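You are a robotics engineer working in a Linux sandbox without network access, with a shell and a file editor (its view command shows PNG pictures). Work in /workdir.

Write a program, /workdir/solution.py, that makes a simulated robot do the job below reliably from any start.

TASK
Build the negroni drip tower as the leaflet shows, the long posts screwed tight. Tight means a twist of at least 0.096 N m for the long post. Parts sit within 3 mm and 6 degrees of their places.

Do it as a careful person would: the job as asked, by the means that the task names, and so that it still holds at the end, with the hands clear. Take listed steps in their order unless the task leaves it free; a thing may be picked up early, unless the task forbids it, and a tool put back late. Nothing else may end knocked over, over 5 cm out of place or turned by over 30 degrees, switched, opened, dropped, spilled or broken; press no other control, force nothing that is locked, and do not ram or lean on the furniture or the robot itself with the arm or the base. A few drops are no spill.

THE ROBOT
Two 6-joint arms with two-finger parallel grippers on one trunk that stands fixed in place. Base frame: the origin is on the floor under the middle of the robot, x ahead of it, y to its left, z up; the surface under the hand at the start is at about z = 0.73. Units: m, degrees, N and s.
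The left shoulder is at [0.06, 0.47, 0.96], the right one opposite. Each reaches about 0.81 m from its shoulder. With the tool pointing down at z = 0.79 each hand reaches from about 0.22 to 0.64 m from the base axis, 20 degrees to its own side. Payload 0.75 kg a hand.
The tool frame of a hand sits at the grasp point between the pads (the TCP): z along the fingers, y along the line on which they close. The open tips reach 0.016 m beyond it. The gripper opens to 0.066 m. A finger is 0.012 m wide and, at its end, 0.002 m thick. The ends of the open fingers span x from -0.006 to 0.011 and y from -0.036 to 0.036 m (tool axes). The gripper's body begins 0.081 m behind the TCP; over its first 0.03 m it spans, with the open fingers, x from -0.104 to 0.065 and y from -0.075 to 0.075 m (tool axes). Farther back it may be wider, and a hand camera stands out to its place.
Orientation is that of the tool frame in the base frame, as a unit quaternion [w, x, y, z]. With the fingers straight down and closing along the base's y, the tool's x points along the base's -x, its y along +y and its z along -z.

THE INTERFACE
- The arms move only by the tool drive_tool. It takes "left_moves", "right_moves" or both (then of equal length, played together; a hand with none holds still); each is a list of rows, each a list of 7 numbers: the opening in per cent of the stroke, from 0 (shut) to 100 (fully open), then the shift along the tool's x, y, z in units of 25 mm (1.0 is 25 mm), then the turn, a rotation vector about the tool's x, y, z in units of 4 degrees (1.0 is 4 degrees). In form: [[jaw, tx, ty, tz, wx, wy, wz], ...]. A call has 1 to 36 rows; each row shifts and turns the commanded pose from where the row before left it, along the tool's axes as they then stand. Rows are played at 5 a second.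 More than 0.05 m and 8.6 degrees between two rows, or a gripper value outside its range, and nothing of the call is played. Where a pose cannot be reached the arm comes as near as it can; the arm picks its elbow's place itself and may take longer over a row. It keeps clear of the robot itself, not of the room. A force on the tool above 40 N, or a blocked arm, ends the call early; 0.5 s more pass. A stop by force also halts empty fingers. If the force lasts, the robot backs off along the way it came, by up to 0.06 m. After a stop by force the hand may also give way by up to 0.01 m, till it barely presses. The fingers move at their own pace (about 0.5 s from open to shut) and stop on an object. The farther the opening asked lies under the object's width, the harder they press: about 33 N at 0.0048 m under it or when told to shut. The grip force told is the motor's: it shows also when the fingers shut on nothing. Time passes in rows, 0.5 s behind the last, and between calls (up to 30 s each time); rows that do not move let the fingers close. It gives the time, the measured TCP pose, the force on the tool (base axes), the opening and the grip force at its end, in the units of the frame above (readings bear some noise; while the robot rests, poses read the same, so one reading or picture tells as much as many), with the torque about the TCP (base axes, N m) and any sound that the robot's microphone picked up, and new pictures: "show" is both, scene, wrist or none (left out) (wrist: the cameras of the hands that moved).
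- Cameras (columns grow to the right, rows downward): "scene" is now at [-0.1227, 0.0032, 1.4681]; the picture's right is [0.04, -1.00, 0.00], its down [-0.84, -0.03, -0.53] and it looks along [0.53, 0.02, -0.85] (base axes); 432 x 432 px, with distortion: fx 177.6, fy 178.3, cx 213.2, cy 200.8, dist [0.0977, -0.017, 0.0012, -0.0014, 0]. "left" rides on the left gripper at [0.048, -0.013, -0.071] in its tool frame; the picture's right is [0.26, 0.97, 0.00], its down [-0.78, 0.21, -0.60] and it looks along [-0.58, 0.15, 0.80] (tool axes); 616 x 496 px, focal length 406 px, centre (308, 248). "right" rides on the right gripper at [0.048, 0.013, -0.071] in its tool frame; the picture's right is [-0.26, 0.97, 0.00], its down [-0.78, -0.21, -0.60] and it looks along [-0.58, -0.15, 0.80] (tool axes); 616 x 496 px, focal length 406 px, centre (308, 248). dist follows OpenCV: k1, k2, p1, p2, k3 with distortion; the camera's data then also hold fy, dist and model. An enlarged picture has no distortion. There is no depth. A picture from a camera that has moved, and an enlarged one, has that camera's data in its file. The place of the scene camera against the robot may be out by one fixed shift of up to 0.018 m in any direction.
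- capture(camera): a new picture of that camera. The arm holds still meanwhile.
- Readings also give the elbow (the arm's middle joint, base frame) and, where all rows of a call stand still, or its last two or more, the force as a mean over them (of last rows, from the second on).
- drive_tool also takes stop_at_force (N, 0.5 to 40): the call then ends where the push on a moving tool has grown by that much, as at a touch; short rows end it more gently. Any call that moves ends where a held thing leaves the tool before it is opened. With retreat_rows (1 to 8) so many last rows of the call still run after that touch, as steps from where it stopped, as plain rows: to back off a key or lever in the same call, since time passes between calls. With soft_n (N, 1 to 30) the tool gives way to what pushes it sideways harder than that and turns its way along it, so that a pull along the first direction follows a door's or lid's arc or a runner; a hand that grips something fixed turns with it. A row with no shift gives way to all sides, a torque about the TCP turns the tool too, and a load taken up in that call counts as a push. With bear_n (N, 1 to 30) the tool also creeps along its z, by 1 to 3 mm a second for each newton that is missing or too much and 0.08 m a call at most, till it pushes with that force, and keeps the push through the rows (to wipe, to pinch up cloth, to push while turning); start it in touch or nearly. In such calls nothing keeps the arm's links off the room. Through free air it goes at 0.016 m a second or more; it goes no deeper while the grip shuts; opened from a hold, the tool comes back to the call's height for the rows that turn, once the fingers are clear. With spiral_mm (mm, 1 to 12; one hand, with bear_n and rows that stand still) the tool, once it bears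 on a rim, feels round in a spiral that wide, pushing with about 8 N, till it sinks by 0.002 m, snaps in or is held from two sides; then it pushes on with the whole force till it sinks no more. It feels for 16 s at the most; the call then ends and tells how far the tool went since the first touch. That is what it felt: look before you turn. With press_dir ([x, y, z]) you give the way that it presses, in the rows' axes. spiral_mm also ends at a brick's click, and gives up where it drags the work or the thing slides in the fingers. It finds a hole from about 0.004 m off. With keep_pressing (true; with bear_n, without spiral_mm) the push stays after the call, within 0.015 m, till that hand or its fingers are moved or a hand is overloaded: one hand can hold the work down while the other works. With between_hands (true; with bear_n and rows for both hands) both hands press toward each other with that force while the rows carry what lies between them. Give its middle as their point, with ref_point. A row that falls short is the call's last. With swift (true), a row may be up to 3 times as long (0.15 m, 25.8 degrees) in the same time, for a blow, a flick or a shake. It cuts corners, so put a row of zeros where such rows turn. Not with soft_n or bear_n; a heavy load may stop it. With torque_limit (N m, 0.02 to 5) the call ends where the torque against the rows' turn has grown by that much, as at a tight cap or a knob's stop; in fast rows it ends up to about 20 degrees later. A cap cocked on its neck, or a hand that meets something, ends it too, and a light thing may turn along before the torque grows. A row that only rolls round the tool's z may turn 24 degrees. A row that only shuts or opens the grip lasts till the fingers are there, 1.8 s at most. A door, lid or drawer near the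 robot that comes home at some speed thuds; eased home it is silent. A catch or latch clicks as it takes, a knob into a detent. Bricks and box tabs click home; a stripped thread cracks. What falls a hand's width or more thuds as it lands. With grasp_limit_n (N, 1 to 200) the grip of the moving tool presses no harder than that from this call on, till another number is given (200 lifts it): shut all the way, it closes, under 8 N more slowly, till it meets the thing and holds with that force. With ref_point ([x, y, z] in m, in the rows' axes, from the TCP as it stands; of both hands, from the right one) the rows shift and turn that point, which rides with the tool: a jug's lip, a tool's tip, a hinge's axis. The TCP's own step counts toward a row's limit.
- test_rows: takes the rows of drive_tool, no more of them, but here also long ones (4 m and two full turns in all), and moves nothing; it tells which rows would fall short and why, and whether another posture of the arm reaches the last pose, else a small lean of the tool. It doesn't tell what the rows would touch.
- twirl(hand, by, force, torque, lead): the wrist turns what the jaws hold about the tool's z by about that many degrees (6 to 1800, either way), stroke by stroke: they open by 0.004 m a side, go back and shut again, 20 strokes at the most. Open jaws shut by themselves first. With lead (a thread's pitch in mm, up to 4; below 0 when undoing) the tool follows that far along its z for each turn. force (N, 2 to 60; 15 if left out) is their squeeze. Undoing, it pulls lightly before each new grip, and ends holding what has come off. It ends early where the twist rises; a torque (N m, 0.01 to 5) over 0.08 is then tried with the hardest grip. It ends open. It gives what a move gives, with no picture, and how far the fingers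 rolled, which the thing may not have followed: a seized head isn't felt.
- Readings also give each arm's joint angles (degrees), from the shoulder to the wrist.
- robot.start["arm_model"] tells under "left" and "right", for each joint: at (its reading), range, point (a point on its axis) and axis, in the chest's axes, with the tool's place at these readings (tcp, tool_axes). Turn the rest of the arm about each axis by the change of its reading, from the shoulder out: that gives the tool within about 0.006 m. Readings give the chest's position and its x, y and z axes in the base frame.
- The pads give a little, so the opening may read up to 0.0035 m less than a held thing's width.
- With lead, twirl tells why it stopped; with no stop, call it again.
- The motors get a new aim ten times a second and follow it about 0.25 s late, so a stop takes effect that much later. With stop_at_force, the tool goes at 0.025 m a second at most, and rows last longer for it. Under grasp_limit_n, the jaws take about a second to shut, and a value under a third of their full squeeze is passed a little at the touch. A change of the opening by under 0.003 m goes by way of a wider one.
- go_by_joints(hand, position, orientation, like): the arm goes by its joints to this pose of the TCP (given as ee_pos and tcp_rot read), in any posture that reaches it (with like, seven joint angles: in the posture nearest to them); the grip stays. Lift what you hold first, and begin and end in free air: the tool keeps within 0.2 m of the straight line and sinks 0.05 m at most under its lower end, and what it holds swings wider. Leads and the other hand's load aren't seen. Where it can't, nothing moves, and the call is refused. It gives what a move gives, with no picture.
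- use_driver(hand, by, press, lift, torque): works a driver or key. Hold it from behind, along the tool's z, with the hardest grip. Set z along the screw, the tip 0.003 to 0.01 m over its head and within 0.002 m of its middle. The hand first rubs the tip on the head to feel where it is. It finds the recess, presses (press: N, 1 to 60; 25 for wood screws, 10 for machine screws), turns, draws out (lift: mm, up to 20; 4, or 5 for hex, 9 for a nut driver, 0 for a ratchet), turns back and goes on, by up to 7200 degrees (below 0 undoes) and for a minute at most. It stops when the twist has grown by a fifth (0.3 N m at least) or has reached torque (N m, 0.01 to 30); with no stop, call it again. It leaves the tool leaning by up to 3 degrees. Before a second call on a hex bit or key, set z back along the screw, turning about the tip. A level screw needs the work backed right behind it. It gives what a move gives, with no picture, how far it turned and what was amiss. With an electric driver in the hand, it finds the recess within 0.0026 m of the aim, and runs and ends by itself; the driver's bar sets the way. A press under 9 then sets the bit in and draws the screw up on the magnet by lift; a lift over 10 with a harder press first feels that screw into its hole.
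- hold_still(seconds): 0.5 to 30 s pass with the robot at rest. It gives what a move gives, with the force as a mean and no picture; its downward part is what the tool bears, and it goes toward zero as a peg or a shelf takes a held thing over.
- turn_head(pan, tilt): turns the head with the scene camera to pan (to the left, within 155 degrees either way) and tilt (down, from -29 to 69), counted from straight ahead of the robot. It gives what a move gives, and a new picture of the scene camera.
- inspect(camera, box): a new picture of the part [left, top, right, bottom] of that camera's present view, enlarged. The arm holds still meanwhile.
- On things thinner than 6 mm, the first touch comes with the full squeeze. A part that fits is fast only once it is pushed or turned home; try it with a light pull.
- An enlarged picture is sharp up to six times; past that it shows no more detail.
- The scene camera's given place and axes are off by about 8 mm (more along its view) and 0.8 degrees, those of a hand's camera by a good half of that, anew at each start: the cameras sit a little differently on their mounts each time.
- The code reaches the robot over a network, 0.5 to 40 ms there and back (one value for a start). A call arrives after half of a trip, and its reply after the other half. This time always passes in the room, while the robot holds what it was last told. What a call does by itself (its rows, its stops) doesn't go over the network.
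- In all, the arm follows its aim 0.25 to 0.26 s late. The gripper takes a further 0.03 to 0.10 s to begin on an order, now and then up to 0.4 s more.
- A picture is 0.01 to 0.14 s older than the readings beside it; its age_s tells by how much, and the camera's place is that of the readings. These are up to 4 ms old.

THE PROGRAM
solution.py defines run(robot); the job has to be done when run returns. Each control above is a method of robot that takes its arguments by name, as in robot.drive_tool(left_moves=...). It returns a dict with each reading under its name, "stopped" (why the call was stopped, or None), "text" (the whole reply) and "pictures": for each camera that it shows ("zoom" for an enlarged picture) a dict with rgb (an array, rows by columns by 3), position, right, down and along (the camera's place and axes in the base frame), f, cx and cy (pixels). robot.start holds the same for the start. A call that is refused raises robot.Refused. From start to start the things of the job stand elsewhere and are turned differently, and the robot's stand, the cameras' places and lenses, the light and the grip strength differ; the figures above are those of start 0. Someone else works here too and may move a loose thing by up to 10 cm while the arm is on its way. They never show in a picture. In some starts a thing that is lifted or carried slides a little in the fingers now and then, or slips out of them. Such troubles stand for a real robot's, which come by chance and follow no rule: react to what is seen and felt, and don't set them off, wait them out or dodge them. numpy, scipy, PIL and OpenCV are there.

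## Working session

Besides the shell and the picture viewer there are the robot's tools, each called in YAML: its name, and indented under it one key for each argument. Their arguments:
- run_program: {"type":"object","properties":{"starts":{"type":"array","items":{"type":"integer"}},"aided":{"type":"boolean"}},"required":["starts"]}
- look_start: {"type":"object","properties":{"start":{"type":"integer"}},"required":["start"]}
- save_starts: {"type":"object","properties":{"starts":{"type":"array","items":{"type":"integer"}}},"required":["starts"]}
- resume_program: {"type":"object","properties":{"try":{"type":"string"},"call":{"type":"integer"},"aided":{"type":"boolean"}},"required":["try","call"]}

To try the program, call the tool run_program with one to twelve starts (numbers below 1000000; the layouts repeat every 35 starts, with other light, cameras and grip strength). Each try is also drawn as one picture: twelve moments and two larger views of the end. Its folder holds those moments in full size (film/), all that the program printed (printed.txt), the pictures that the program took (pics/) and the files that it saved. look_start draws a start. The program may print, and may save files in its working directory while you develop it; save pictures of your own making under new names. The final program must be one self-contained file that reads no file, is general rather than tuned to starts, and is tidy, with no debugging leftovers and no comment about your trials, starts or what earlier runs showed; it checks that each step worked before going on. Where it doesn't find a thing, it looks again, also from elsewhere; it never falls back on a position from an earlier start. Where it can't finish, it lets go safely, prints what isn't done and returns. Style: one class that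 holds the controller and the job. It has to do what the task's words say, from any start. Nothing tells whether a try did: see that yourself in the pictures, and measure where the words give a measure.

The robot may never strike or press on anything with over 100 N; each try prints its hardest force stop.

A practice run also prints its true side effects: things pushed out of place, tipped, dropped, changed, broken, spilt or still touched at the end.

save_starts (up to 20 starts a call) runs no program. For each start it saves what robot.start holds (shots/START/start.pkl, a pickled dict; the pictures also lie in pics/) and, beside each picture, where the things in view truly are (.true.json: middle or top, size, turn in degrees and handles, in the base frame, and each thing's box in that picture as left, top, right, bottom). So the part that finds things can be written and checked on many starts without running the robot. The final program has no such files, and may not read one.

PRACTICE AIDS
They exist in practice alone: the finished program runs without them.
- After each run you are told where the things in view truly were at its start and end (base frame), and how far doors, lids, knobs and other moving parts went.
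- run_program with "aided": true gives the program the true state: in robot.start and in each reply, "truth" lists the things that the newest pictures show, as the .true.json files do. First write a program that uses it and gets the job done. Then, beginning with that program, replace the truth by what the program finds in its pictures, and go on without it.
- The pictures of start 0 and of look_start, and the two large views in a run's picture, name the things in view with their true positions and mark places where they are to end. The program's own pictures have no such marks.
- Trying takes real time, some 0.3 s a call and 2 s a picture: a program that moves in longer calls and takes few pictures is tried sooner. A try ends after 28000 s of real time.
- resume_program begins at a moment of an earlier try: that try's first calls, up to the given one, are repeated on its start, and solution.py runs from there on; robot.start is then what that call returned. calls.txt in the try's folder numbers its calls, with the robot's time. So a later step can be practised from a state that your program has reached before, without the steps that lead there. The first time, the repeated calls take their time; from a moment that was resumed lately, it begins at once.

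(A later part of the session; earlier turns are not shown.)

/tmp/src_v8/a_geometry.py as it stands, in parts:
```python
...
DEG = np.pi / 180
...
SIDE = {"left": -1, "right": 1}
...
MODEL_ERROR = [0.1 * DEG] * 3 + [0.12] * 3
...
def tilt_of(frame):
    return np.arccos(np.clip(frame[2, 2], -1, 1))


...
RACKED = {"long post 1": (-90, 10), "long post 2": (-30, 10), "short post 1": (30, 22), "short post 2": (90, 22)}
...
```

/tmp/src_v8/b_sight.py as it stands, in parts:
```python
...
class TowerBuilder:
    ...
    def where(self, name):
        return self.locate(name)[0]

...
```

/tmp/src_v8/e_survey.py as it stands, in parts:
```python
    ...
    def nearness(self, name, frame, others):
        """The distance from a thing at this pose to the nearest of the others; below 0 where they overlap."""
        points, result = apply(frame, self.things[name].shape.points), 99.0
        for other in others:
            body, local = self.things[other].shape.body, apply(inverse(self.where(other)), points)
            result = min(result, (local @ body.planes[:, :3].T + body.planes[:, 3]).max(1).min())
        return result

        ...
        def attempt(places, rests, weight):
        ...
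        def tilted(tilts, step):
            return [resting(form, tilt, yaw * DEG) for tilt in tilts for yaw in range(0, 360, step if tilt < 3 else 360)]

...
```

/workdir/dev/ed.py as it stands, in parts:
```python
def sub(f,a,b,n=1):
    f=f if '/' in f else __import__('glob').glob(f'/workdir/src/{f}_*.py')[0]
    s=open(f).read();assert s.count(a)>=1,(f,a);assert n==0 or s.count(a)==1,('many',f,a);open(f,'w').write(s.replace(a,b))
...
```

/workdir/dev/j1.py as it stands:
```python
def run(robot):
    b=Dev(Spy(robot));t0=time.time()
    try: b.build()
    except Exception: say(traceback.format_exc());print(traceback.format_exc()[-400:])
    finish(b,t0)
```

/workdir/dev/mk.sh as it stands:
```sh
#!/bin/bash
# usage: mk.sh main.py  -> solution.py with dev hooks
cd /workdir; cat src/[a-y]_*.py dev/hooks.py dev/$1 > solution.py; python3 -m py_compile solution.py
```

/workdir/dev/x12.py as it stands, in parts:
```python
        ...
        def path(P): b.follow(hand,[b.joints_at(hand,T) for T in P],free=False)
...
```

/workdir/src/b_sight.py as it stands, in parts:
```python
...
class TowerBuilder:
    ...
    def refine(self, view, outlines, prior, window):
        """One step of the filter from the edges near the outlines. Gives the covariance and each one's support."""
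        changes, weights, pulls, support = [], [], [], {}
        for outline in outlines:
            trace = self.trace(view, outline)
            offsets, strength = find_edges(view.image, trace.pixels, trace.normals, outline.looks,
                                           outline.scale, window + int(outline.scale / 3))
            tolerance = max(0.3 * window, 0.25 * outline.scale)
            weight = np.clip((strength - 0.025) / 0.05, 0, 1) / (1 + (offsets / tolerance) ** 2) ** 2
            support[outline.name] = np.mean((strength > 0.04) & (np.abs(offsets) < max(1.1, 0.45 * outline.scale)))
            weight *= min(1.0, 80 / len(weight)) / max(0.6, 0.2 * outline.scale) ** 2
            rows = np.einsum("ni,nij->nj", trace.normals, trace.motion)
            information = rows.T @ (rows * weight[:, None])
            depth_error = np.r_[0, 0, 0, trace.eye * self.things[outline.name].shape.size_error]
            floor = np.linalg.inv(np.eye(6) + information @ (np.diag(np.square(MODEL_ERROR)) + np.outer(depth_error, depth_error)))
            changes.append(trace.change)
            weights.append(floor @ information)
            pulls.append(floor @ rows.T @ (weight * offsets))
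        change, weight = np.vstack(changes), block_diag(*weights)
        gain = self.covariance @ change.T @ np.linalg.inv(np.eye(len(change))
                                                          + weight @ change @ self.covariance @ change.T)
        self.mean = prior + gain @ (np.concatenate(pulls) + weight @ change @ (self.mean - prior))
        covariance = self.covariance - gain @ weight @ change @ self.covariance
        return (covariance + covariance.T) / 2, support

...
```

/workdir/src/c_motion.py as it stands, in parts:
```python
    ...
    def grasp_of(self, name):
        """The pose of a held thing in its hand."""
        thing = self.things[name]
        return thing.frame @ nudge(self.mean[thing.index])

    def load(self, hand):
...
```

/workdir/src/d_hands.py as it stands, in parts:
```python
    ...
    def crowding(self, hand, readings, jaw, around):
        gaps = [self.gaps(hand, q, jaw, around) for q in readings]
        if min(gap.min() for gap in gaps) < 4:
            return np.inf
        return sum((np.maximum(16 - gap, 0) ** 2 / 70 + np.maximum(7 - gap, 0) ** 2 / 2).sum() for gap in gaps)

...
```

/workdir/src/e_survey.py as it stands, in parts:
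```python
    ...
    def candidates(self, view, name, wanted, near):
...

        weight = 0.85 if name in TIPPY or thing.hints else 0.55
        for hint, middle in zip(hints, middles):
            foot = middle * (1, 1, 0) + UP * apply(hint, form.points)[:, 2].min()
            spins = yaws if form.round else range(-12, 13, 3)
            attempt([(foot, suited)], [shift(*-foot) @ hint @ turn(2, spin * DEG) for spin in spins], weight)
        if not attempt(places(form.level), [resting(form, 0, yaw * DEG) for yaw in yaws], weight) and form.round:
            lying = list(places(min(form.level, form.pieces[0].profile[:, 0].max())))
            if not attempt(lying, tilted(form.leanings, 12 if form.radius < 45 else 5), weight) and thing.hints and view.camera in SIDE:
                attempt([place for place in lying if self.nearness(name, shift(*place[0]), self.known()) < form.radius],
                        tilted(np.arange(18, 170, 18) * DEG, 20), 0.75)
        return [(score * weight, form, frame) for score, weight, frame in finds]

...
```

```bash
cd /workdir && cat src/f_plans.py
```

```text
    # ------------------------------------------------------------ planning ahead

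    def seat_of(self, name):
        """A part's goal in the tower. The valve's knob has to face the label, and the shelves lie along the base."""
        x, z, depth = SEATS[name]
        yaws = [90 * self.label_side] if name == "valve" else range(0, 360, 15 if self.things[name].shape.round else 180)
        return Record(parent="base", depth=depth,
                      frames=[self.where("base") @ shift(x, 0, z) @ turn(2, yaw * DEG) for yaw in yaws])

    def waiting(self):
        """The parts that are not in the tower yet, in the leaflet's order."""
        return [name for name in SEATS if self.things[name].parent != "base"]

    def cost_later(self, name, start):
        """How hard a part's step will be from this pose, with the tower at its site and built up to that step."""
        state, waiting = self.saved(), self.waiting()
        if self.site is not None:
            self.put("base", self.site, np.zeros(6))
        for earlier in waiting[:waiting.index(name)]:
            self.put(earlier, shift(SEATS[earlier][0], 0, SEATS[earlier][1]), np.zeros(6), "base")
        plan = self.plan_move(name, self.picks(name, start), self.seat_of(name))
        self.restore(state)
        return plan.cost if plan else np.inf

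    def over_post(self, hand, base, x):
        """The tool pose at which a hand grips the long post at x from above, at the start of a stroke."""
        q = self.joints_at(hand, shift(*apply(base, (x, 0, SCREWED_HOME + 115))) @ turn(1, np.pi))
        return self.locate_tool(hand, np.append(q[:5], -SIDE[hand] * STROKE / 2))[0]

    def screwing_hand(self, base, x):
        """How awkward it is to screw in the post at x, and the better hand for it."""
        options = []
        for hand in SIDE:
            tool = self.over_post(hand, base, x)
            if norm((tool[:3, 3] - apply(base, (x, 0, 0)))[:2]) < 1:
                options.append((self.strain(hand, tool @ turn(2, STROKE / 2), LIFT)[0], hand))
        return min(options, default=(np.inf, None))

    def swept_by(self, start, end):
        """The room that the base takes up on a straight way between two poses."""
        outline = SHAPES["base"].body.points * (1, 1, 8)
        return hull(np.vstack([apply(start, outline), apply(end, outline)]))

    def clouds(self, names):
        return {name: surround([cloud(apply(self.where(name), self.things[name].shape.points))]) for name in names}

    def in_the_way(self, site, clouds):
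        """Those of the things that would come too near the base on its way to a site, or there."""
        base = self.where("base")
        bodies = self.swept_by(base, base), self.swept_by(base, site), self.swept_by(site, site)
        gaps = {name: [body_gaps(body, np.eye(4), around)[0] for body in bodies] for name, around in clouds.items()}
        return [name for name, (now, on_the_way, there) in gaps.items()
                if on_the_way < min(now - 1, 11) or there < min(14, now + 14 * (norm(site - base).max() > 1))]

    def choose_site(self):
        """Chooses where to drag the base, so that the arms reach all of the tower and few parts have to make room."""
        base, options = self.where("base"), []
        fixed = [name for name in self.known() if name in (*FIXTURES, *SHELVES, *RACKED)]
        fixed, loose = self.clouds(fixed), self.clouds(self.known(but=["base", *fixed]))
        for x, y in [base[:2, 3], *itertools.product(range(260, 530, 14), range(-200, 220, 14))]:
            site = pose(base[:3, :3], (x, y, base[2, 3]))
            cost = sum(self.screwing_hand(site, hole)[0] for hole in (-SPAN, SPAN))
            if cost < np.inf and self.over_table(apply(site, SHAPES["base"].body.points)).min() > 6:
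                if not self.in_the_way(site, fixed):
                    cost += sum((max(0, from_shoulder(hand, site[:3, 3])[0] - 540) / 45) ** 2 for hand in SIDE)
                    options.append((cost + 1.2 * len(self.in_the_way(site, loose)) + (norm(site - base).max() > 1), site))
        best, tried = (np.inf, None), []
        for cost, self.site in sorted(options, key=lambda option: option[0]):
            if cost < best[0] and len(tried) < 25 and all(norm(self.site - other).max() > 18 for other in tried):
                tried.append(self.site)
                for name in ("pale shelf", "dark shelf", *RACKED):
                    if cost < best[0]:
                        cost += min(self.cost_later(name, self.where(name)), 25) / (1 if name in SHELVES else 3)
                best = min(best, (cost, self.site), key=lambda option: option[0])
        self.site = best[1]
        if self.site is None:
            raise Failure("there is no place for the tower within reach")

    def rate_spots(self, name, spots):
        """How unhandy places on the table are for a part, and how much room it would have there."""
        form, base = self.things[name].shape, self.where("base")
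        site = base if self.site is None else self.site
        bodies = [(self.things[other].shape.body, inverse(self.where(other))) for other in self.known(but=[name])]
        bodies.append((self.swept_by(base, site), np.eye(4)))
        probes = spots[:, None] + UP * np.array([8, 22, 45, 75])[:, None]
        room = np.min([(apply(back, probes) @ body.planes[:, :3].T + body.planes[:, 3]).max(2).min(1)
                       for body, back in bodies], axis=0) - norm(form.points[:, :2]).max()
        reaches = [from_shoulder(hand, spots)[0] for hand in SIDE if from_shoulder(hand, self.where(name)[:3, 3])[0] < 770]
        shortfalls = ((45 - room) / 18, (200 - norm(spots - site[:3, 3])) / 60, (110 - self.over_table(spots)) / 45,
                      (PLATE_FRONT + 90 - spots[:, 0]) / 30)
        return (np.min([np.square((reach - 430) / 90) for reach in reaches or [0 * room]], axis=0)
                + np.square(np.maximum(shortfalls, 0)).sum(0)), room

    def free_spots(self, name):
        """Places on the table where a part could wait, the handiest first."""
        spots = np.array(list(itertools.product(range(240, 660, 12), range(-640, 600, 12), [TABLE])))
        (costs, room), chosen = self.rate_spots(name, spots), []
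        for k in np.argsort(costs):
            if room[k] > 14 and len(chosen) < 24 and all(norm(spots[k] - spots[other]) > 55 for other in chosen):
                if self.over_table(spots[k]) > self.things[name].shape.radius + 15:
                    chosen.append(k)
        return spots[chosen]

    def plan_relocation(self, name):
        """The cost and the goal of the best move to a spot from which the part's own step is possible.

        An upended part that cannot be laid on its side is let go just over the table, tipped so that it rights itself.
        """
        form, now = self.things[name].shape, self.where(name)
        rests = [(0, 0)] + [(tilt, 0) for tilt in form.leanings if tilt < UPENDED and tilt_of(now) > 15 * DEG]
        rests += [(70 * DEG, 4), (70 * DEG, 20)] * bool(tilt_of(now) > UPENDED)
        best, picks = (np.inf, None), self.picks(name, now)
        for tilt, fall in [rest for rest in rests if tilt_of(now) - rest[0] < 130 * DEG]:
            any_yaw = form.round and tilt == 0 and name != "valve"
            for count, spot in enumerate(self.free_spots(name)):
                if best[0] < 6 + 2 * count:
                    return best
                frames = [shift(*spot + fall * UP) @ resting(form, tilt, yaw * DEG) for yaw in range(0, 360, 15)]
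                if not self.plan_move(name, picks, Record(parent=None, depth=0, frames=frames), best[0]):
                    continue
                for choice in [frames] if any_yaw else [[frame] for frame in frames[::3]]:
                    goal = Record(parent=None, depth=0, frames=choice)
                    plan = self.plan_move(name, picks, goal, best[0] - 2 - fall / 2)
                    if plan:
                        cost = plan.cost + fall / 2 + self.cost_later(name, choice[0])
                        best = min(best, (cost, goal), key=lambda option: option[0])
            if best[0] < 30:
                break
        return best

    def push_ways(self, name):
        """Yields the free ways on which a part could be pushed to a handier place, with the gain, the best first."""
        form, now = self.things[name].shape, self.where(name)
        middle = apply(now, form.centre) * (1, 1, 0) + TABLE * UP
        gaps = {other: self.nearness(name, now, [other]) for other in self.known(but=[name])}
        ways = np.array([length * turn(2, angle * DEG)[:3, 0] for angle in range(0, 360, 15) for length in (35, 70, 110)])
        gains = self.rate_spots(name, middle[None])[0] - self.rate_spots(name, middle + ways)[0]
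        for k in np.argsort(-gains):
            frames = [shift(*ways[k] * part) @ now for part in np.linspace(0.1, 1, 6)]
            if gains[k] > 0.3 and self.over_table(middle + 1.5 * ways[k]) > min(form.radius + 20, self.over_table(middle)):
                if all(self.nearness(name, frame, [other]) > min(gap, 6) - 2.5
                       for other, gap in gaps.items() if gap < 120 for frame in frames):
                    yield gains[k], ways[k]

    def stances(self, name, around):
        """The easiest ways for the fingertips to get down to where a part lies: each a cost, a hand and its tool pose."""
        form, now, result = self.things[name].shape, self.where(name), []
        foot = apply(now, form.centre) * (1, 1, 0) + UP * max(apply(now, form.points)[:, 2].min(), TABLE)
        for hand, swing, lean, roll in itertools.product(SIDE, range(-90, 91, 15), (0, 15, 30, 40, 50), range(0, 360, 15)):
            tool = (shift(*foot + UP * (4 + 5 * np.sin(lean * DEG))) @ turn(2, from_shoulder(hand, foot)[1] + swing * DEG)
                    @ turn(1, np.pi - lean * DEG) @ turn(2, roll * DEG) @ shift(-PAD_X, 0, -PAD_TIP))
            cost, readings = self.strain(hand, tool, LIFT) if abs(tool[2, 1]) < 0.2 and (lean or not swing) else (0, None)
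            if readings:
                result.append((cost + (lean / 28) ** 2 + self.crowding(hand, readings, 20, around[hand]), hand, tool))
        return sorted((stance for stance in result if stance[0] < np.inf), key=lambda stance: stance[0])[:60]

    def plan_push(self, name):
        """The best way to shift a part along the table, either pinched anyhow or with the fingertips behind it."""
        points, own = apply(self.where(name), self.things[name].shape.points), self.clouds([name])[name]
        around, best = {hand: self.surroundings(hand, but=[name], parked=True) for hand in SIDE}, Record(cost=np.inf)

        def room(tool, jaw):
            fingers = [body_gaps(finger, tool @ shift(y=side * jaw / 2), own)[0] for finger, side in zip(FINGERS, (-1, 1))]
            return min(*fingers, *(body_gaps(body, tool, own)[0] - 4 for body in HAND))

        for (gain, way), (cost, hand, tool), pinch in itertools.product(
                list(self.push_ways(name))[:24], self.stances(name, around), (True, False)):
            ahead, across = unit(way), tool[:3, 1]
            cost += -gain + (3 * abs(across @ self.where(name)[:3, 2]) if pinch
                             else 2 + 6 * max(0.3 - tool[:3, 2] @ ahead, 0) + 2 * abs(across @ ahead))
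            if cost >= best.cost or not pinch and tool[:3, 2] @ ahead < -0.3:
                continue
            jaw = min(0.45 * np.ptp(points @ np.cross(ahead, UP)), 30) * (abs(across @ ahead) < 0.4)
            starts = ([(tool, jaw) for jaw in range(26, 67, 8)] if pinch
                      else [(shift(*-back * ahead) @ tool, jaw) for back in range(12, 130, 4)])
            tool, jaw = next((start for start in starts if room(*start) > 4), (None, None))
            for part in (0, 0.5, 1):
                strain, readings = (np.inf, None) if tool is None else self.strain(hand, shift(*way * part) @ tool, LIFT)
                cost += (strain + self.crowding(hand, readings, jaw, around[hand])) / 3 if readings and cost < best.cost else np.inf
            if cost < best.cost:
                best = Record(cost=cost, hand=hand, jaw=jaw, tool=tool, way=way, pinch=pinch)
        return best if best.cost < np.inf else None

    def resting_on(self, name):
        """The waiting parts that stand on this one."""
        bottoms = {other: apply(self.where(other), self.things[other].shape.points)[:, 2].min() for other in self.waiting()}
        return [other for other, bottom in bottoms.items()
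                if bottom > bottoms[name] + 7 and self.nearness(other, self.where(other), [name]) < 3.5]
```

```bash
cd /workdir && cat src/g_job.py src/z_run.py; cat dev/hooks.py
```

```text
    # ------------------------------------------------------------ the job

    def place(self, name, goal):
        """Sets a held thing into its goal and lets go of it. Gives the view after that."""
        hand = self.things[name].parent
        seat = self.hover(name, goal)
        for attempt in range(7):
            aside = 1.6 * (attempt > 1) * np.array([np.cos(2.4 * attempt), np.sin(2.4 * attempt)])
            swing = (8 if self.things[name].shape.round else 0.8) * DEG * (attempt > 0 or name not in ON_VALVE)
            height = self.lower(name, goal, seat, aside, swing)
            if height < (3 if goal.parent else 4 + 2 * attempt):
                if not goal.parent:
                    seat[:2, 3] = self.where(name)[:2, 3]
                self.release(hand, goal.parent, seat)
                return self.hand_view(hand)
            self.slide(hand, shift(z=goal.depth + 16 - height) @ self.where(hand), free=False)
        raise Failure(f"the {name} does not go into its place")

    def set_aside(self, name, goal):
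        """Sets a held thing on the table and makes sure how it lies."""
        view = self.place(name, goal)
        self.doubt(name, [1 * DEG, 1 * DEG, 4 * DEG, 2, 2, 0.3])
        if (self.study(view, [name])[name] or 0.0) < 0.7 or tilt_of(self.where(name)) > 15 * DEG:
            self.examine(name)
        if self.things[name].lost:
            self.miss(name)

    def relocate(self, name, worth=np.inf):
        """Moves a part to a free spot, if that and its step from there cost less than this. Gives whether it did."""
        for other in self.resting_on(name):
            self.relocate(other)
        cost, goal = self.plan_relocation(name)
        if cost >= worth:
            return False
        plan = self.plan_move(name, self.picks(name, self.where(name)), goal)
        self.pick(name, plan)
        self.set_aside(name, goal)
        return True

    def push(self, name):
        """Pushes a part that cannot be gripped to a handier place. Gives whether there was a way to."""
        plan, before = self.plan_push(name), self.where(name)
        if plan:
            self.park(OTHER[plan.hand])
            self.arms[plan.hand].jaw = plan.jaw
            self.travel(plan.hand, self.joints_at(plan.hand, plan.tool @ shift(z=-BACK)))
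            self.look_before(plan.hand, name)
            tool = shift(*(self.where(name) - before)[:3, 3] * (1, 1, 0)) @ plan.tool
            self.slide(plan.hand, tool, pace=8)
            self.settle(plan.hand, tool, tolerance=1.0, tries=2)
            self.set_jaw(plan.hand, 0 if plan.pinch else plan.jaw)
            self.slide(plan.hand, shift(*plan.way + 2 * plan.pinch * UP) @ tool, pace=4, free=False)
            self.put(name, shift(*plan.way) @ self.where(name), np.zeros(6))
            self.set_jaw(plan.hand, plan.jaw)
            self.slide(plan.hand, self.where(plan.hand) @ shift(z=-BACK), free=False)
            self.lose(name)
            self.survey()
        return plan is not None

    def free_up(self, name):
        """Moves away the nearest loose neighbour that can be moved. Gives whether there was one."""
        loose = [other for other in self.waiting() if other not in (name, *SHELVES, *RACKED)]
        gaps = {other: self.nearness(name, self.where(name), [other]) for other in loose}
        return any(self.relocate(other) for other in sorted(loose, key=gaps.get) if gaps[other] < 70)

    def plan_hook(self):
        """The hand, and its tool pose against the base's position, that drags the base to its site most easily.

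        Pulling is easier than pushing, under which the soft arm leans on the base.
        """
        base, best = self.where("base"), (np.inf, None, None)
        for hand in SIDE:
            around = self.surroundings(hand, but=["base"], parked=True)
            distance, bearing = from_shoulder(hand, base[:3, 3])
            pushing = np.clip(from_shoulder(hand, self.site[:3, 3])[0] - distance, 0, 20) / 2
            for lean, swing, roll in itertools.product((0, 10, 20, 30, 38, 45), (0, -15, 15, -30, 30), (0, 90, -90, 180)):
                if lean <= (45, 10, 25)[abs(roll) // 90] and (lean or not swing) and (abs(roll) != 90 or not lean):
                    hook = (turn(2, bearing + swing * DEG) @ shift(z=RECESS + 5 * np.sin(lean * DEG))
                            @ turn(1, np.pi - lean * DEG) @ turn(2, roll * DEG) @ shift(-PAD_X, 0, -PAD_TIP))
                    stops = [self.strain(hand, shift(*between(base, self.site, part)[:3, 3]) @ hook, LIFT)
                             for part in np.linspace(0, 1, 5)]
                    cost = pushing + (lean / 28) ** 2 + sum(strain for strain, _ in stops) / 3
                    if cost < best[0]:
                        cost += sum(self.crowding(hand, readings, 52, around) for _, readings in stops) / 3
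                        best = min(best, (cost, hand, hook), key=lambda option: option[0])
        if best[1] is None:
            raise Failure("the base cannot be dragged")
        return best[1:]

    def drag(self):
        """Spreads the fingers in the base's recess and pulls the base to its site."""
        hand, hook = self.plan_hook()
        arm = self.arms[hand]

        def tool(height):
            return shift(*self.where("base")[:3, 3] + height * UP) @ hook

        self.park(OTHER[hand])
        arm.jaw = 40
        self.travel(hand, self.joints_at(hand, tool(45)))
        self.look_before(hand, "base")
        self.slide(hand, tool(12), pace=6)
        self.settle(hand, tool(11), tolerance=1.2)
        aim = tool(-3)
        self.slide(hand, aim, pace=3, free=False)
        self.set_jaw(hand, OPEN)
        start, share = self.where(hand)[:3, 3], 1.0
        way = self.site[:3, 3] - self.where("base")[:3, 3]
        relief = np.clip(from_shoulder(hand, start + way)[0] - from_shoulder(hand, start)[0] + 8, 0, 14)
        aim = shift(z=relief) @ aim
        try:
            for _ in range(4 if arm.gap < 60 else 0):
                rest = (start + way - self.where(hand)[:3, 3]) * (1, 1, 0)
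                if norm(rest) > 4:
                    aim, last = shift(*share * rest) @ aim, aim
                    self.follow(hand, self.line(hand, last, aim, 8), free=False)
                    share = 0.8
            self.follow(hand, [arm.q], free=False)
        except Failure:
            self.set_jaw(hand, 40)
            self.renew_command(hand)
        moved = (self.where(hand)[:3, 3] - start) * (1, 1, 0)
        self.put("base", shift(*moved) @ self.where("base"), [0, 0, 6 * DEG, 4, 4, 0])
        self.set_jaw(hand, 40)
        self.slide(hand, shift(z=55) @ self.where(hand), free=False)
        view = self.look_at(self.where("base")[None, :3, 3], lambda way: way[2], "base", 290)
        if (self.observe(view, ["base"])["base"] or 0.0) < 0.42:
            self.miss("base")

    def bring_base(self):
        """Brings the base to where both arms can work on it, moving aside what is in its way."""
        self.choose_site()
        for near_enough in (12, 15, 20):
            if norm(self.site[:3, 3] - self.where("base")[:3, 3]) > near_enough:
                for name in self.in_the_way(self.site, self.clouds(self.waiting())):
                    if not (self.relocate(name) or self.free_up(name) and self.relocate(name)):
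                        raise Failure(f"the {name} cannot be moved out of the base's way")
                self.drag()
        self.site = self.where("base")

    def look_ahead(self, names):
        """Moves those of the parts that the growing tower would put out of reach. Gives those still awkward."""
        awkward = []
        for name in [name for name in self.waiting() if name in names]:
            cost = self.cost_later(name, self.where(name))
            if cost > AWKWARD and name not in (*SHELVES, *RACKED) and not self.relocate(name, worth=cost - 6):
                awkward += [name] if cost == np.inf else []
        return awkward

    def misfit(self, name):
        """How far a part is from its seat; 1 is as much as will do."""
        x, z, _ = SEATS[name]
        error = inverse(self.where("base") @ shift(x, 0, z)) @ self.where(name)
        yaw = (wrap(yaw_of(error) - 90 * DEG * self.label_side) if name == "valve"
               else 0 if self.things[name].shape.round else wrap(yaw_of(error), np.pi))
        loose = 3 if self.things[name].kind == "long post" else 1
        return max(norm(error[:2, 3]) / 2.5, abs(error[2, 3]) / 2.5 / loose, tilt_of(error) / (4 * DEG) / loose,
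                   abs(yaw) / (4 * DEG))

    def check_seat(self, name, view=None):
        """Makes sure that a part sits in its seat, with a new look where the given view leaves a doubt."""
        thing, (x, z, _) = self.things[name], SEATS[name]
        spin = 4 * DEG if name == "valve" else 0
        for attempt in range(5):
            yaw = yaw_of(inverse(self.where("base")) @ self.where(name))
            seat = shift(x, 0, z) @ turn(2, yaw if thing.shape.round else yaw - wrap(yaw, np.pi))
            self.put(name, seat, [1.5 * DEG, 1.5 * DEG, spin, 0.8, 0.8, 2.0], "base")
            if view is None:
                facing = self.where(name)[:3, 0] * (name == "valve")
                view = self.look_at(apply(self.where(name), thing.shape.inside[:12]),
                                    lambda way: 0.5 * way @ facing - abs(way[2] - 0.75), name)
            seen = (self.check_tower(view)[name] or 0.0) >= 0.42
            if name == "valve" and attempt:
                self.find_knob(view, gain=4)
            if (name != "valve" or self.knob_score(view) > 2.5) and (attempt or seen and self.misfit(name) < 1):
                break
            view = None
        if not seen:
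            self.miss(name)
        if self.misfit(name) >= 1 and thing.reseated < 3:
            thing.reseated += 1
            self.put(name, self.where(name), [1 * DEG, 1 * DEG, spin, 1, 1, 1])
        else:
            self.put(name, seat, [0.3 * DEG, 0.3 * DEG, spin / 2, 0.4, 0.4, 0.2], "base")

    def install(self, name):
        """Takes a part to its seat, after moving what hinders that."""
        for other in self.resting_on(name):
            self.relocate(other)
        for _ in range(6):
            plan = self.plan_move(name, self.picks(name, self.where(name)), self.seat_of(name))
            if plan:
                self.pick(name, plan)
                return self.check_seat(name, self.place(name, self.seat_of(name)))
            if not (self.relocate(name) or self.push(name) or self.free_up(name)):
                break
        raise Failure(f"there is no way to bring the {name} to its place")

    def roll(self, hand, angle, pace, **options):
        """Turns the wrist, clockwise seen from above and sinking a little. Gives the twist that it then bears."""
        arm = self.arms[hand]
        angles = np.linspace(0, angle, int(abs(angle) / pace) + 2)[1:]
        self.drive(hand, [shift(z=-0.4 * part) @ arm.command @ turn(2, part) for part in angles], **options)
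        return -arm.torque @ arm.read[:3, 2]

    def screw_in(self, name):
        """Turns a long post in strokes till it is snug, then on till the pads slip with well over the twist asked for."""
        x = SEATS[name][0]
        hand = self.screwing_hand(self.where("base"), x)[1]
        if hand is None:
            raise Failure(f"the {name} is out of reach")
        arm, snug = self.arms[hand], False

        def height_left():
            self.doubt(name, [0.4 * DEG, 0.4 * DEG, 0, 0.2, 0.2, 1.5], pivot=(x, 0, RECESS))
            self.doubt("base", [0, 0, 1 * DEG, 1, 1, 0])
            self.check_tower(self.hand_view(hand))
            return self.grasp_of(name)[2, 3] - SCREWED_HOME

        self.park(OTHER[hand])
        arm.jaw = 38
        self.travel(hand, self.joints_at(hand, self.over_post(hand, self.where("base"), x) @ shift(z=-BACK)))
        for count in range(16):
            height_left()
            tool = self.over_post(hand, self.where("base"), x)
            if count == 0:
                self.slide(hand, tool, pace=8)
            self.settle(hand, tool, tolerance=0.9, tries=3)
            self.set_jaw(hand, 0)
            if arm.gap < 14:
                self.miss(name)
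            if snug:
                twist = np.mean([self.roll(hand, 10 * DEG, 12 * DEG) for _ in range(3)])
                snug = twist > 0.7 * SNUG
            else:
                self.roll(hand, STROKE, 15 * DEG, torque_limit=SNUG)
                twist, snug = 0.0, not arm.exact
            if arm.gap < 14:
                raise Failure(f"the {name} has left the fingers")
            self.set_jaw(hand, 38)
            if not arm.exact:
                self.renew_command(hand)
            if twist > TIGHT and height_left() < 2.5:
                self.put(name, shift(x, 0, SCREWED_HOME), [0.1 * DEG, 0.1 * DEG, 0, 0.15, 0.15, 0.15], "base")
                self.things[name].tight = True
                self.slide(hand, self.where(hand) @ shift(z=-BACK), free=False)
                return
            self.roll(hand, -SIDE[hand] * arm.q[5] - STROKE / 2, 23 * DEG)
        raise Failure(f"the {name} does not get tight")

    def undone(self):
        return [name for name in SEATS if self.things[name].parent != "base"
                or self.things[name].kind == "long post" and not self.things[name].tight]

    def work(self):
        """Does all that is still to do."""
        if self.label_side is None:
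            self.find_label()
        for name in self.waiting()[:1]:
            if self.misfit(name) < 2.5:
                self.check_seat(name)
        if len(self.waiting()) == len(SEATS):
            self.bring_base()
        self.site, awkward = self.where("base"), self.waiting()
        while self.undone():
            name = self.undone()[0]
            awkward = self.look_ahead(awkward)
            if name in self.waiting():
                self.install(name)
            else:
                self.screw_in(name)

    def put_down(self, name):
        """Sets a held thing down on the table, upright if it can be."""
        form, hand = self.things[name].shape, self.things[name].parent
        around, grasp = self.surroundings(hand), inverse(self.grasp_of(name))
        for tilt in (0, *form.leanings):
            for spot in self.free_spots(name):
                frames = [shift(*spot) @ resting(form, tilt, yaw * DEG) for yaw in range(0, 360, 15)]
                goal = Record(parent=None, depth=0, frames=frames)
                if self.plan_place(name, hand, self.arms[hand].width, grasp, goal, around)[0] < 30:
                    return self.set_aside(name, goal)
        raise Failure(f"there is no place to put the {name} down")

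    def withdraw(self):
        """After a trouble: sees what the hands still hold, sets it down and gets them clear."""
        self.take(self.robot.hold_still(seconds=0.5))
        for hand, arm in self.arms.items():
            if arm.held and arm.gap < arm.width - 6:
                self.lose(arm.held)
                arm.held = None
            if np.abs(arm.q - PARKED).max() > 4 * DEG:
                self.renew_command(hand)
                if not arm.held:
                    self.set_jaw(hand, arm.gap + (12 if arm.gap < arm.jaw + 3 else 16))
                tool = self.where(hand)
                away = shift(z=LIFT) @ tool if arm.held else tool @ shift(z=-BACK)
                if self.gaps(hand, arm.q, arm.gap, self.surroundings(hand), self.load(hand)).min() < 10:
                    self.slide(hand, away, pace=7, free=False)
            if arm.held:
                self.put_down(arm.held)
            self.park(hand)

    def build(self):
        """Does the job, taking stock anew after each trouble and at the end."""
        trouble = None
        for _ in range(MOST_TROUBLES):
            try:
                self.withdraw()
                self.survey()
                if not self.undone():
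                    self.withdraw()
                    print("The tower is built.")
                    return
                self.work()
            except (Failure, self.robot.Refused) as error:
                trouble = error
        try:
            self.withdraw()
        except (Failure, self.robot.Refused) as error:
            print("The hands are not clear:", error)
        print(f"Not done: {', '.join(self.undone()) or 'the last check'} ({trouble})")


def run(robot):
    TowerBuilder(robot).build()


# ======== dev hooks
import pickle,time,traceback,os
cv2.setNumThreads(1);MOST_TROUBLES=7
np.set_printoptions(precision=2,suppress=True,linewidth=220)
KIND={'tower base':'base','copper funnel':'funnel','infusion chamber':'chamber','peel basket':'basket','drip spreader':'spreader','drip valve':'valve','reservoir lid':'lid'}
LOG=open('log.txt','w')
def say(*a):
    print(*a,file=LOG,flush=True)
class Spy:
    def __init__(s,r):
        s.r=r;s.start=r.start;s.Refused=r.Refused;s.n=0;s.last=r.start;s.truth=[];s.note(r.start);s.pics=0
    def note(s,rep):
        for t in rep.get('truth') or ():
            t=dict(t,kind=KIND.get(t['name'],t['name']),c=1e3*np.array(t['centre']),n=s.n)
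            twin=t['kind'] in('finial','long post','short post')
            old=[o for o in s.truth if o['kind']==t['kind']]
            if twin and len(old)==2: old=[min(old,key=lambda o:(o['n']==s.n,norm(o['c']-t['c'])>3,o['n'],norm(o['c']-t['c'])))]
            elif twin: old=[o for o in old if norm(o['c']-t['c'])<3]
            s.truth=[o for o in s.truth if not any(o is x for x in old)]+[t]
    def __getattr__(s,k):
        f=getattr(s.r,k)
        def g(**kw):
            rep=f(**kw);s.n+=1;s.last=rep;s.pics+=bool(rep.get('pictures'))
            extra=[l for l in rep['text'].split('\n') if not l.startswith(('left_','right_','chest','head','time_s'))]
            if rep.get('stopped') or any(w in ' '.join(extra) for w in('sound','heard','short','thud','crack')): say('  CALL',s.n,k,'|',rep.get('stopped'),'|',' | '.join(extra)[:400])
            s.note(rep)
            return rep
        return g
def draw(b,view,names,gamma=.7,zoom=1):
    im=cv2.resize((255*(view.rgb/255.)**gamma).astype(np.uint8),None,fx=zoom,fy=zoom,interpolation=cv2.INTER_CUBIC)
    for n in names:
        o=b.outline(view,n)
        if len(o.points)==0: continue
        for u,bd in zip(b.trace(view,o).pixels,o.looks): cv2.circle(im,tuple(((u+.5)*zoom*16-8).astype(int)),11,[(0,255,255),(255,0,255),(255,255,0)][bd],-1,cv2.LINE_AA,4)
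    return im
def calstr(b):
    return '\n'.join(f"{h} off {b.mean[a.offsets]/DEG} stand {b.mean[a.stand[:2]]/DEG} {b.mean[a.stand[3:]]} mount {b.mean[a.mount[:3]]/DEG} {b.mean[a.mount[3:]]}" for h,a in b.arms.items())+f"\nscene {b.mean[b.scene.mount[:3]]/DEG} {b.mean[b.scene.mount[3:]]}"
def ps(T): return f"[{T[0,3]:.1f} {T[1,3]:.1f} {T[2,3]:.1f} y{yaw_of(T)/DEG:.0f} t{tilt_of(T)/DEG:.1f}]"
def middle(b,n):
    f=b.things[n].shape;return apply(b.where(n),f.centre*(0,0,1) if f.round else f.centre)
def versus(b,n):
    c=middle(b,n);ts=[t for t in b.robot.truth if t['kind']==b.things[n].kind]
    if not ts: return f'{n} {ps(b.where(n))}'
    t=min(ts,key=lambda t:norm(t['c']-c));y=f" dyaw{wrap(yaw_of(b.where(n))-t['yaw']*DEG,np.pi)/DEG:.1f}" if n=='valve' or not b.things[n].shape.round else ''
    return f"{n} {np.round(c).astype(int)} err{np.round(c-t['c']).astype(int)} t{tilt_of(b.where(n))/DEG:.0f}/{t['tilt']}{y}"+(' (old)' if t['n']<b.robot.n-1 else '')+(' LOST' if b.things[n].lost else '')
def snapshot(b,tag):
    os.makedirs('st',exist_ok=True)
    d={k:v for k,v in b.__dict__.items() if k not in('robot','things')}
    d['things']={n:Record(**{k:v for k,v in t.__dict__.items() if k!='shape'}) for n,t in b.things.items()}
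    pickle.dump(d,open(f'st/{b.robot.n:04d}_{tag}.pkl','wb'))
def reload(b,path):
    import glob;path=glob.glob('/workdir/runs/'+path)[0];b.robot.n=int(os.path.basename(path)[:4])
    d=pickle.load(open(path,'rb'));b.__dict__.update(d)
    for t in b.things.values(): t.shape=SHAPES[t.kind]
class Dev(TowerBuilder):
    def observe(s,view,names,*a,**k):
        old={n:s.where(n) for n in names}
        r=super().observe(view,names,*a,**k);seen=[n for n in r if r[n] is not None]
        if seen:
            say('  see',s.robot.n,view.camera,' '.join(f"{n.replace(' ','')[:10]}:{r[n]:.2f}/{norm(s.where(n)[:3,3]-old[n][:3,3]):.1f}" for n in seen))
        return r
    def follow(s,hand,path,free=True):
        super().follow(hand,path,free);a=s.arms[hand];T=links(hand,path[-1])[-1]
        say('  go',s.robot.n,hand[0],len(path),'q',np.round(path[-1]/DEG).astype(int),'err',a.read[:3,3]-T[:3,3],'%.2f'%(norm(rotation_between(a.read,T))/DEG),'F',a.force,'gap %.1f'%a.gap)
    def keep(s,view,tag=''):
        os.makedirs('vw',exist_ok=True);m,c,t=s.saved()
        pickle.dump((Record(camera=view.camera,png=cv2.imencode('.jpg',view.rgb[...,::-1],[1,97,cv2.IMWRITE_JPEG_SAMPLING_FACTOR,0x111111])[1],jpg=True,f=view.f,centre=view.centre),m,c.astype(np.float32),{n:Record(**{k:v for k,v in x.__dict__.items() if k!='shape'}) for n,x in t.items()},s.arms,Record(mount=s.scene.mount,given=s.scene.given),s.table_rays),open(f'vw/{s.robot.n:04d}{tag}.pkl','wb'))
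    def drive(s,hand,commands,**k):
        if getattr(Dev,'pending',None): s.keep_after()
        return super().drive(hand,commands,**k)
    def keep_after(s):
        n,Dev.pending=Dev.pending,None;m,c,t=s.saved()
        pickle.dump((m,{n:Record(**{k:v for k,v in x.__dict__.items() if k!='shape'}) for n,x in t.items()}),open(f'vw/after{n:04d}.pkl','wb'))
    def hand_view(s,hand):
        v=super().hand_view(hand);s.keep(v);Dev.pending=s.robot.n;return v
    def scene_view(s,point):
        if getattr(Dev,'pending',None): s.keep_after()
        x,y,z=apply(inverse(s.locate_camera("scene")[0]),point);v=s.view_of("scene",s.enlarge((x/z,y/z)));s.keep(v);Dev.pending=s.robot.n;return v
    def panorama(s):
        v=super().panorama();s.keep(v,'_pano');Dev.pending=s.robot.n;return v
    def roll(s,hand,angle,pace,**k):
        r=super().roll(hand,angle,pace,**k);say(('  roll' if 0<angle<1 else '  go roll')+' %.0f twist %.3f sq %.0f gap %.1f'%(angle/DEG,r,s.arms[hand].squeeze,s.arms[hand].gap));return r
def traced(name,snap=False):
    f=getattr(TowerBuilder,name)
    def g(s,*a,**k):
        if snap: snapshot(s,name)
        t=time.process_time();args=[x for x in a if isinstance(x,(str,int,float))];ind='' if snap else '  '
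        if snap: say(f'{name}{args} call {s.robot.n} t={s.robot.last.get("time_s")} cpu={t:.0f}')
        try: r=f(s,*a,**k)
        except (Failure,s.robot.Refused) as e:
            if not getattr(e,'told',0): say(f'!! call {s.robot.n} {name}{args}',type(e).__name__,e,[x.name for x in traceback.extract_tb(e.__traceback__) if x.name!='g']);e.told=1
            raise
        if name=='pick': say('  held',a[1].hand,'tilt',round(180-tilt_of(a[1].grasp)/DEG),'gap %.1f cost %.0f'%(s.arms[a[1].hand].gap,a[1].cost))
        elif name=='examine': say('  ex',s.robot.n,versus(s,a[0]))
        elif name=='check_seat': say('  seat',s.robot.n,versus(s,a[0]))
        elif name=='drag': say('  dragged',versus(s,'base'),'site',ps(s.site))
        elif name=='choose_site': say('  site',ps(s.where('base')),ps(s.site))
        elif name=='find_label': say('  label',s.label_side,versus(s,'base'));say(calstr(s))
        elif name=='misfit':
            if .7<r<5: say('  misfit',a[0],'%.2f'%r,ps(inverse(s.where('base')@shift(SEATS[a[0]][0],0,SEATS[a[0]][1]))@s.where(a[0])))
        elif name=='check_grip':
            if r: say('  slid',s.robot.n,a[1],ps(inverse(s.grasp_of(a[1]))))
        elif name=='twist_post':
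            if r: say('  twist %.3f'%r,ps(s.where('base')))
        elif name=='lower': say('  lower',s.robot.n,a[0],'%.1f'%r)
        elif name=='find_all': say('  find_all',s.robot.n,'missing',s.missing())
        return r
    setattr(Dev,name,g)
for _n in 'survey work withdraw relocate push drag install screw_in put_down scan'.split(): traced(_n,True)
for _n in 'check_grip lower pick examine check_seat choose_site find_label misfit find_all'.split(): traced(_n)

def photo(b,tag,point,half=36):
    p=b.robot.capture(camera='scene')['pictures']['scene'];v=b.view_of('scene',p);u=project(v,b.locate_camera('scene')[0],np.array(point,float))
    u=np.clip(u,half,431-half).astype(int);z=b.robot.inspect(camera='scene',box=[int(x) for x in (*(u-half),*(u+half))])['pictures']['zoom']
    cv2.imwrite(f'{tag}.png',z['rgb'][...,::-1]);return b.view_of('scene',z)
def finish(b,t0):
    snapshot(b,'end');say(calstr(b));say('END calls',b.robot.n,'pics',b.robot.pics,'cpu %.0f'%time.process_time(),'wall %.0f'%(time.time()-t0),'undone',b.undone(),'MB',__import__('resource').getrusage(0).ru_maxrss//1024)
    photo(b,'tower',b.where('base')[:3,3]+(0,0,150),62)
    B=[t for t in b.robot.truth if t['kind']=='base']
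    if B:
        F=shift(*B[0]['c']-(0,0,13))@turn(2,B[0]['yaw']*DEG);out=[]
        for t in b.robot.truth:
            ns=[n for n in SEATS if b.things[n].kind==t['kind']]
            if ns:
                e=min((apply(inverse(F),t['c'])-(SEATS[n][0],0,SCREWED_HOME*(t['kind']=='long post') or SEATS[n][1])-b.things[n].shape.centre*(0,0,1) for n in ns),key=norm)
                y=wrap((t['yaw']-B[0]['yaw']-90*(t['kind']=='valve'))*DEG,np.pi)/DEG if t['kind'] in('valve',*SHELVES) else 0
                if norm(e)>1.6 or t['tilt']>1 or abs(y)>1.5: out.append(f"{t['kind']}{np.round(e).astype(int)} t{t['tilt']} y{y:.0f}"+'(old)'*(t['n']<b.robot.n-2))
        say('OFF',out)
```

```bash
cd /workdir && cat dev/ed.py && python3 - <<'E'
import sys;sys.path.insert(0,'dev')
from ed import *
sub('b',"""            floor = np.linalg.inv(np.eye(6) + information @ (np.diag(np.square(MODEL_ERROR)) + np.outer(depth_error, depth_error)))
""","""            model_error = np.diag(np.square(MODEL_ERROR)) + np.outer(depth_error, depth_error)
            floor = np.linalg.inv(np.eye(6) + information @ model_error)
""")
sub('e',"""            if not attempt(lying, tilted(form.leanings, 12 if form.radius < 45 else 5), weight) and thing.hints and view.camera in SIDE:
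""","""            enough = attempt(lying, tilted(form.leanings, 12 if form.radius < 45 else 5), weight)
            if not enough and thing.hints and view.camera in SIDE:
""")
sub('e',"""            thing = self.things[name]
            racked = name in RACKED and tilt_of(self.where(name)) < 3 * DEG and self.nearness(name, self.where(name), ["rack"]) < 3
""","""            thing, frame = self.things[name], self.where(name)
            racked = name in RACKED and tilt_of(frame) < 3 * DEG and self.nearness(name, frame, ["rack"]) < 3
""")
sub('f',"""                cost += (strain + self.crowding(hand, readings, jaw, around[hand])) / 3 if readings and cost < best.cost else np.inf
""","""                hopeful = readings and cost < best.cost
                cost += (strain + self.crowding(hand, readings, jaw, around[hand])) / 3 if hopeful else np.inf
""")
E
python3 dev/lint.py; dev/mk.sh j1.py; df -h /workdir | tail -1; du -sh runs; free -m
```

```text
def sub(f,a,b,n=1):
    f=f if '/' in f else __import__('glob').glob(f'/workdir/src/{f}_*.py')[0]
    s=open(f).read();assert s.count(a)>=1,(f,a);assert n==0 or s.count(a)==1,('many',f,a);open(f,'w').write(s.replace(a,b))
def cut(f,a,b,new):
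    "replace from the start of a up to (not including) b"
    f=f if '/' in f else __import__('glob').glob(f'/workdir/src/{f}_*.py')[0]
    s=open(f).read();i=s.index(a);j=s.index(b,i+1) if b else len(s);open(f,'w').write(s[:i]+new+s[j:])
undefined set()
no attr set() unused methods set()
unused top set() lines 2347 long 0
/dev/vda        252G   11G   72G  13% /
8.2G	runs
               total        used        free      shared  buff/cache   available
Mem:            3984         443        3347          13         462        3541
Swap:              0           0           0
```

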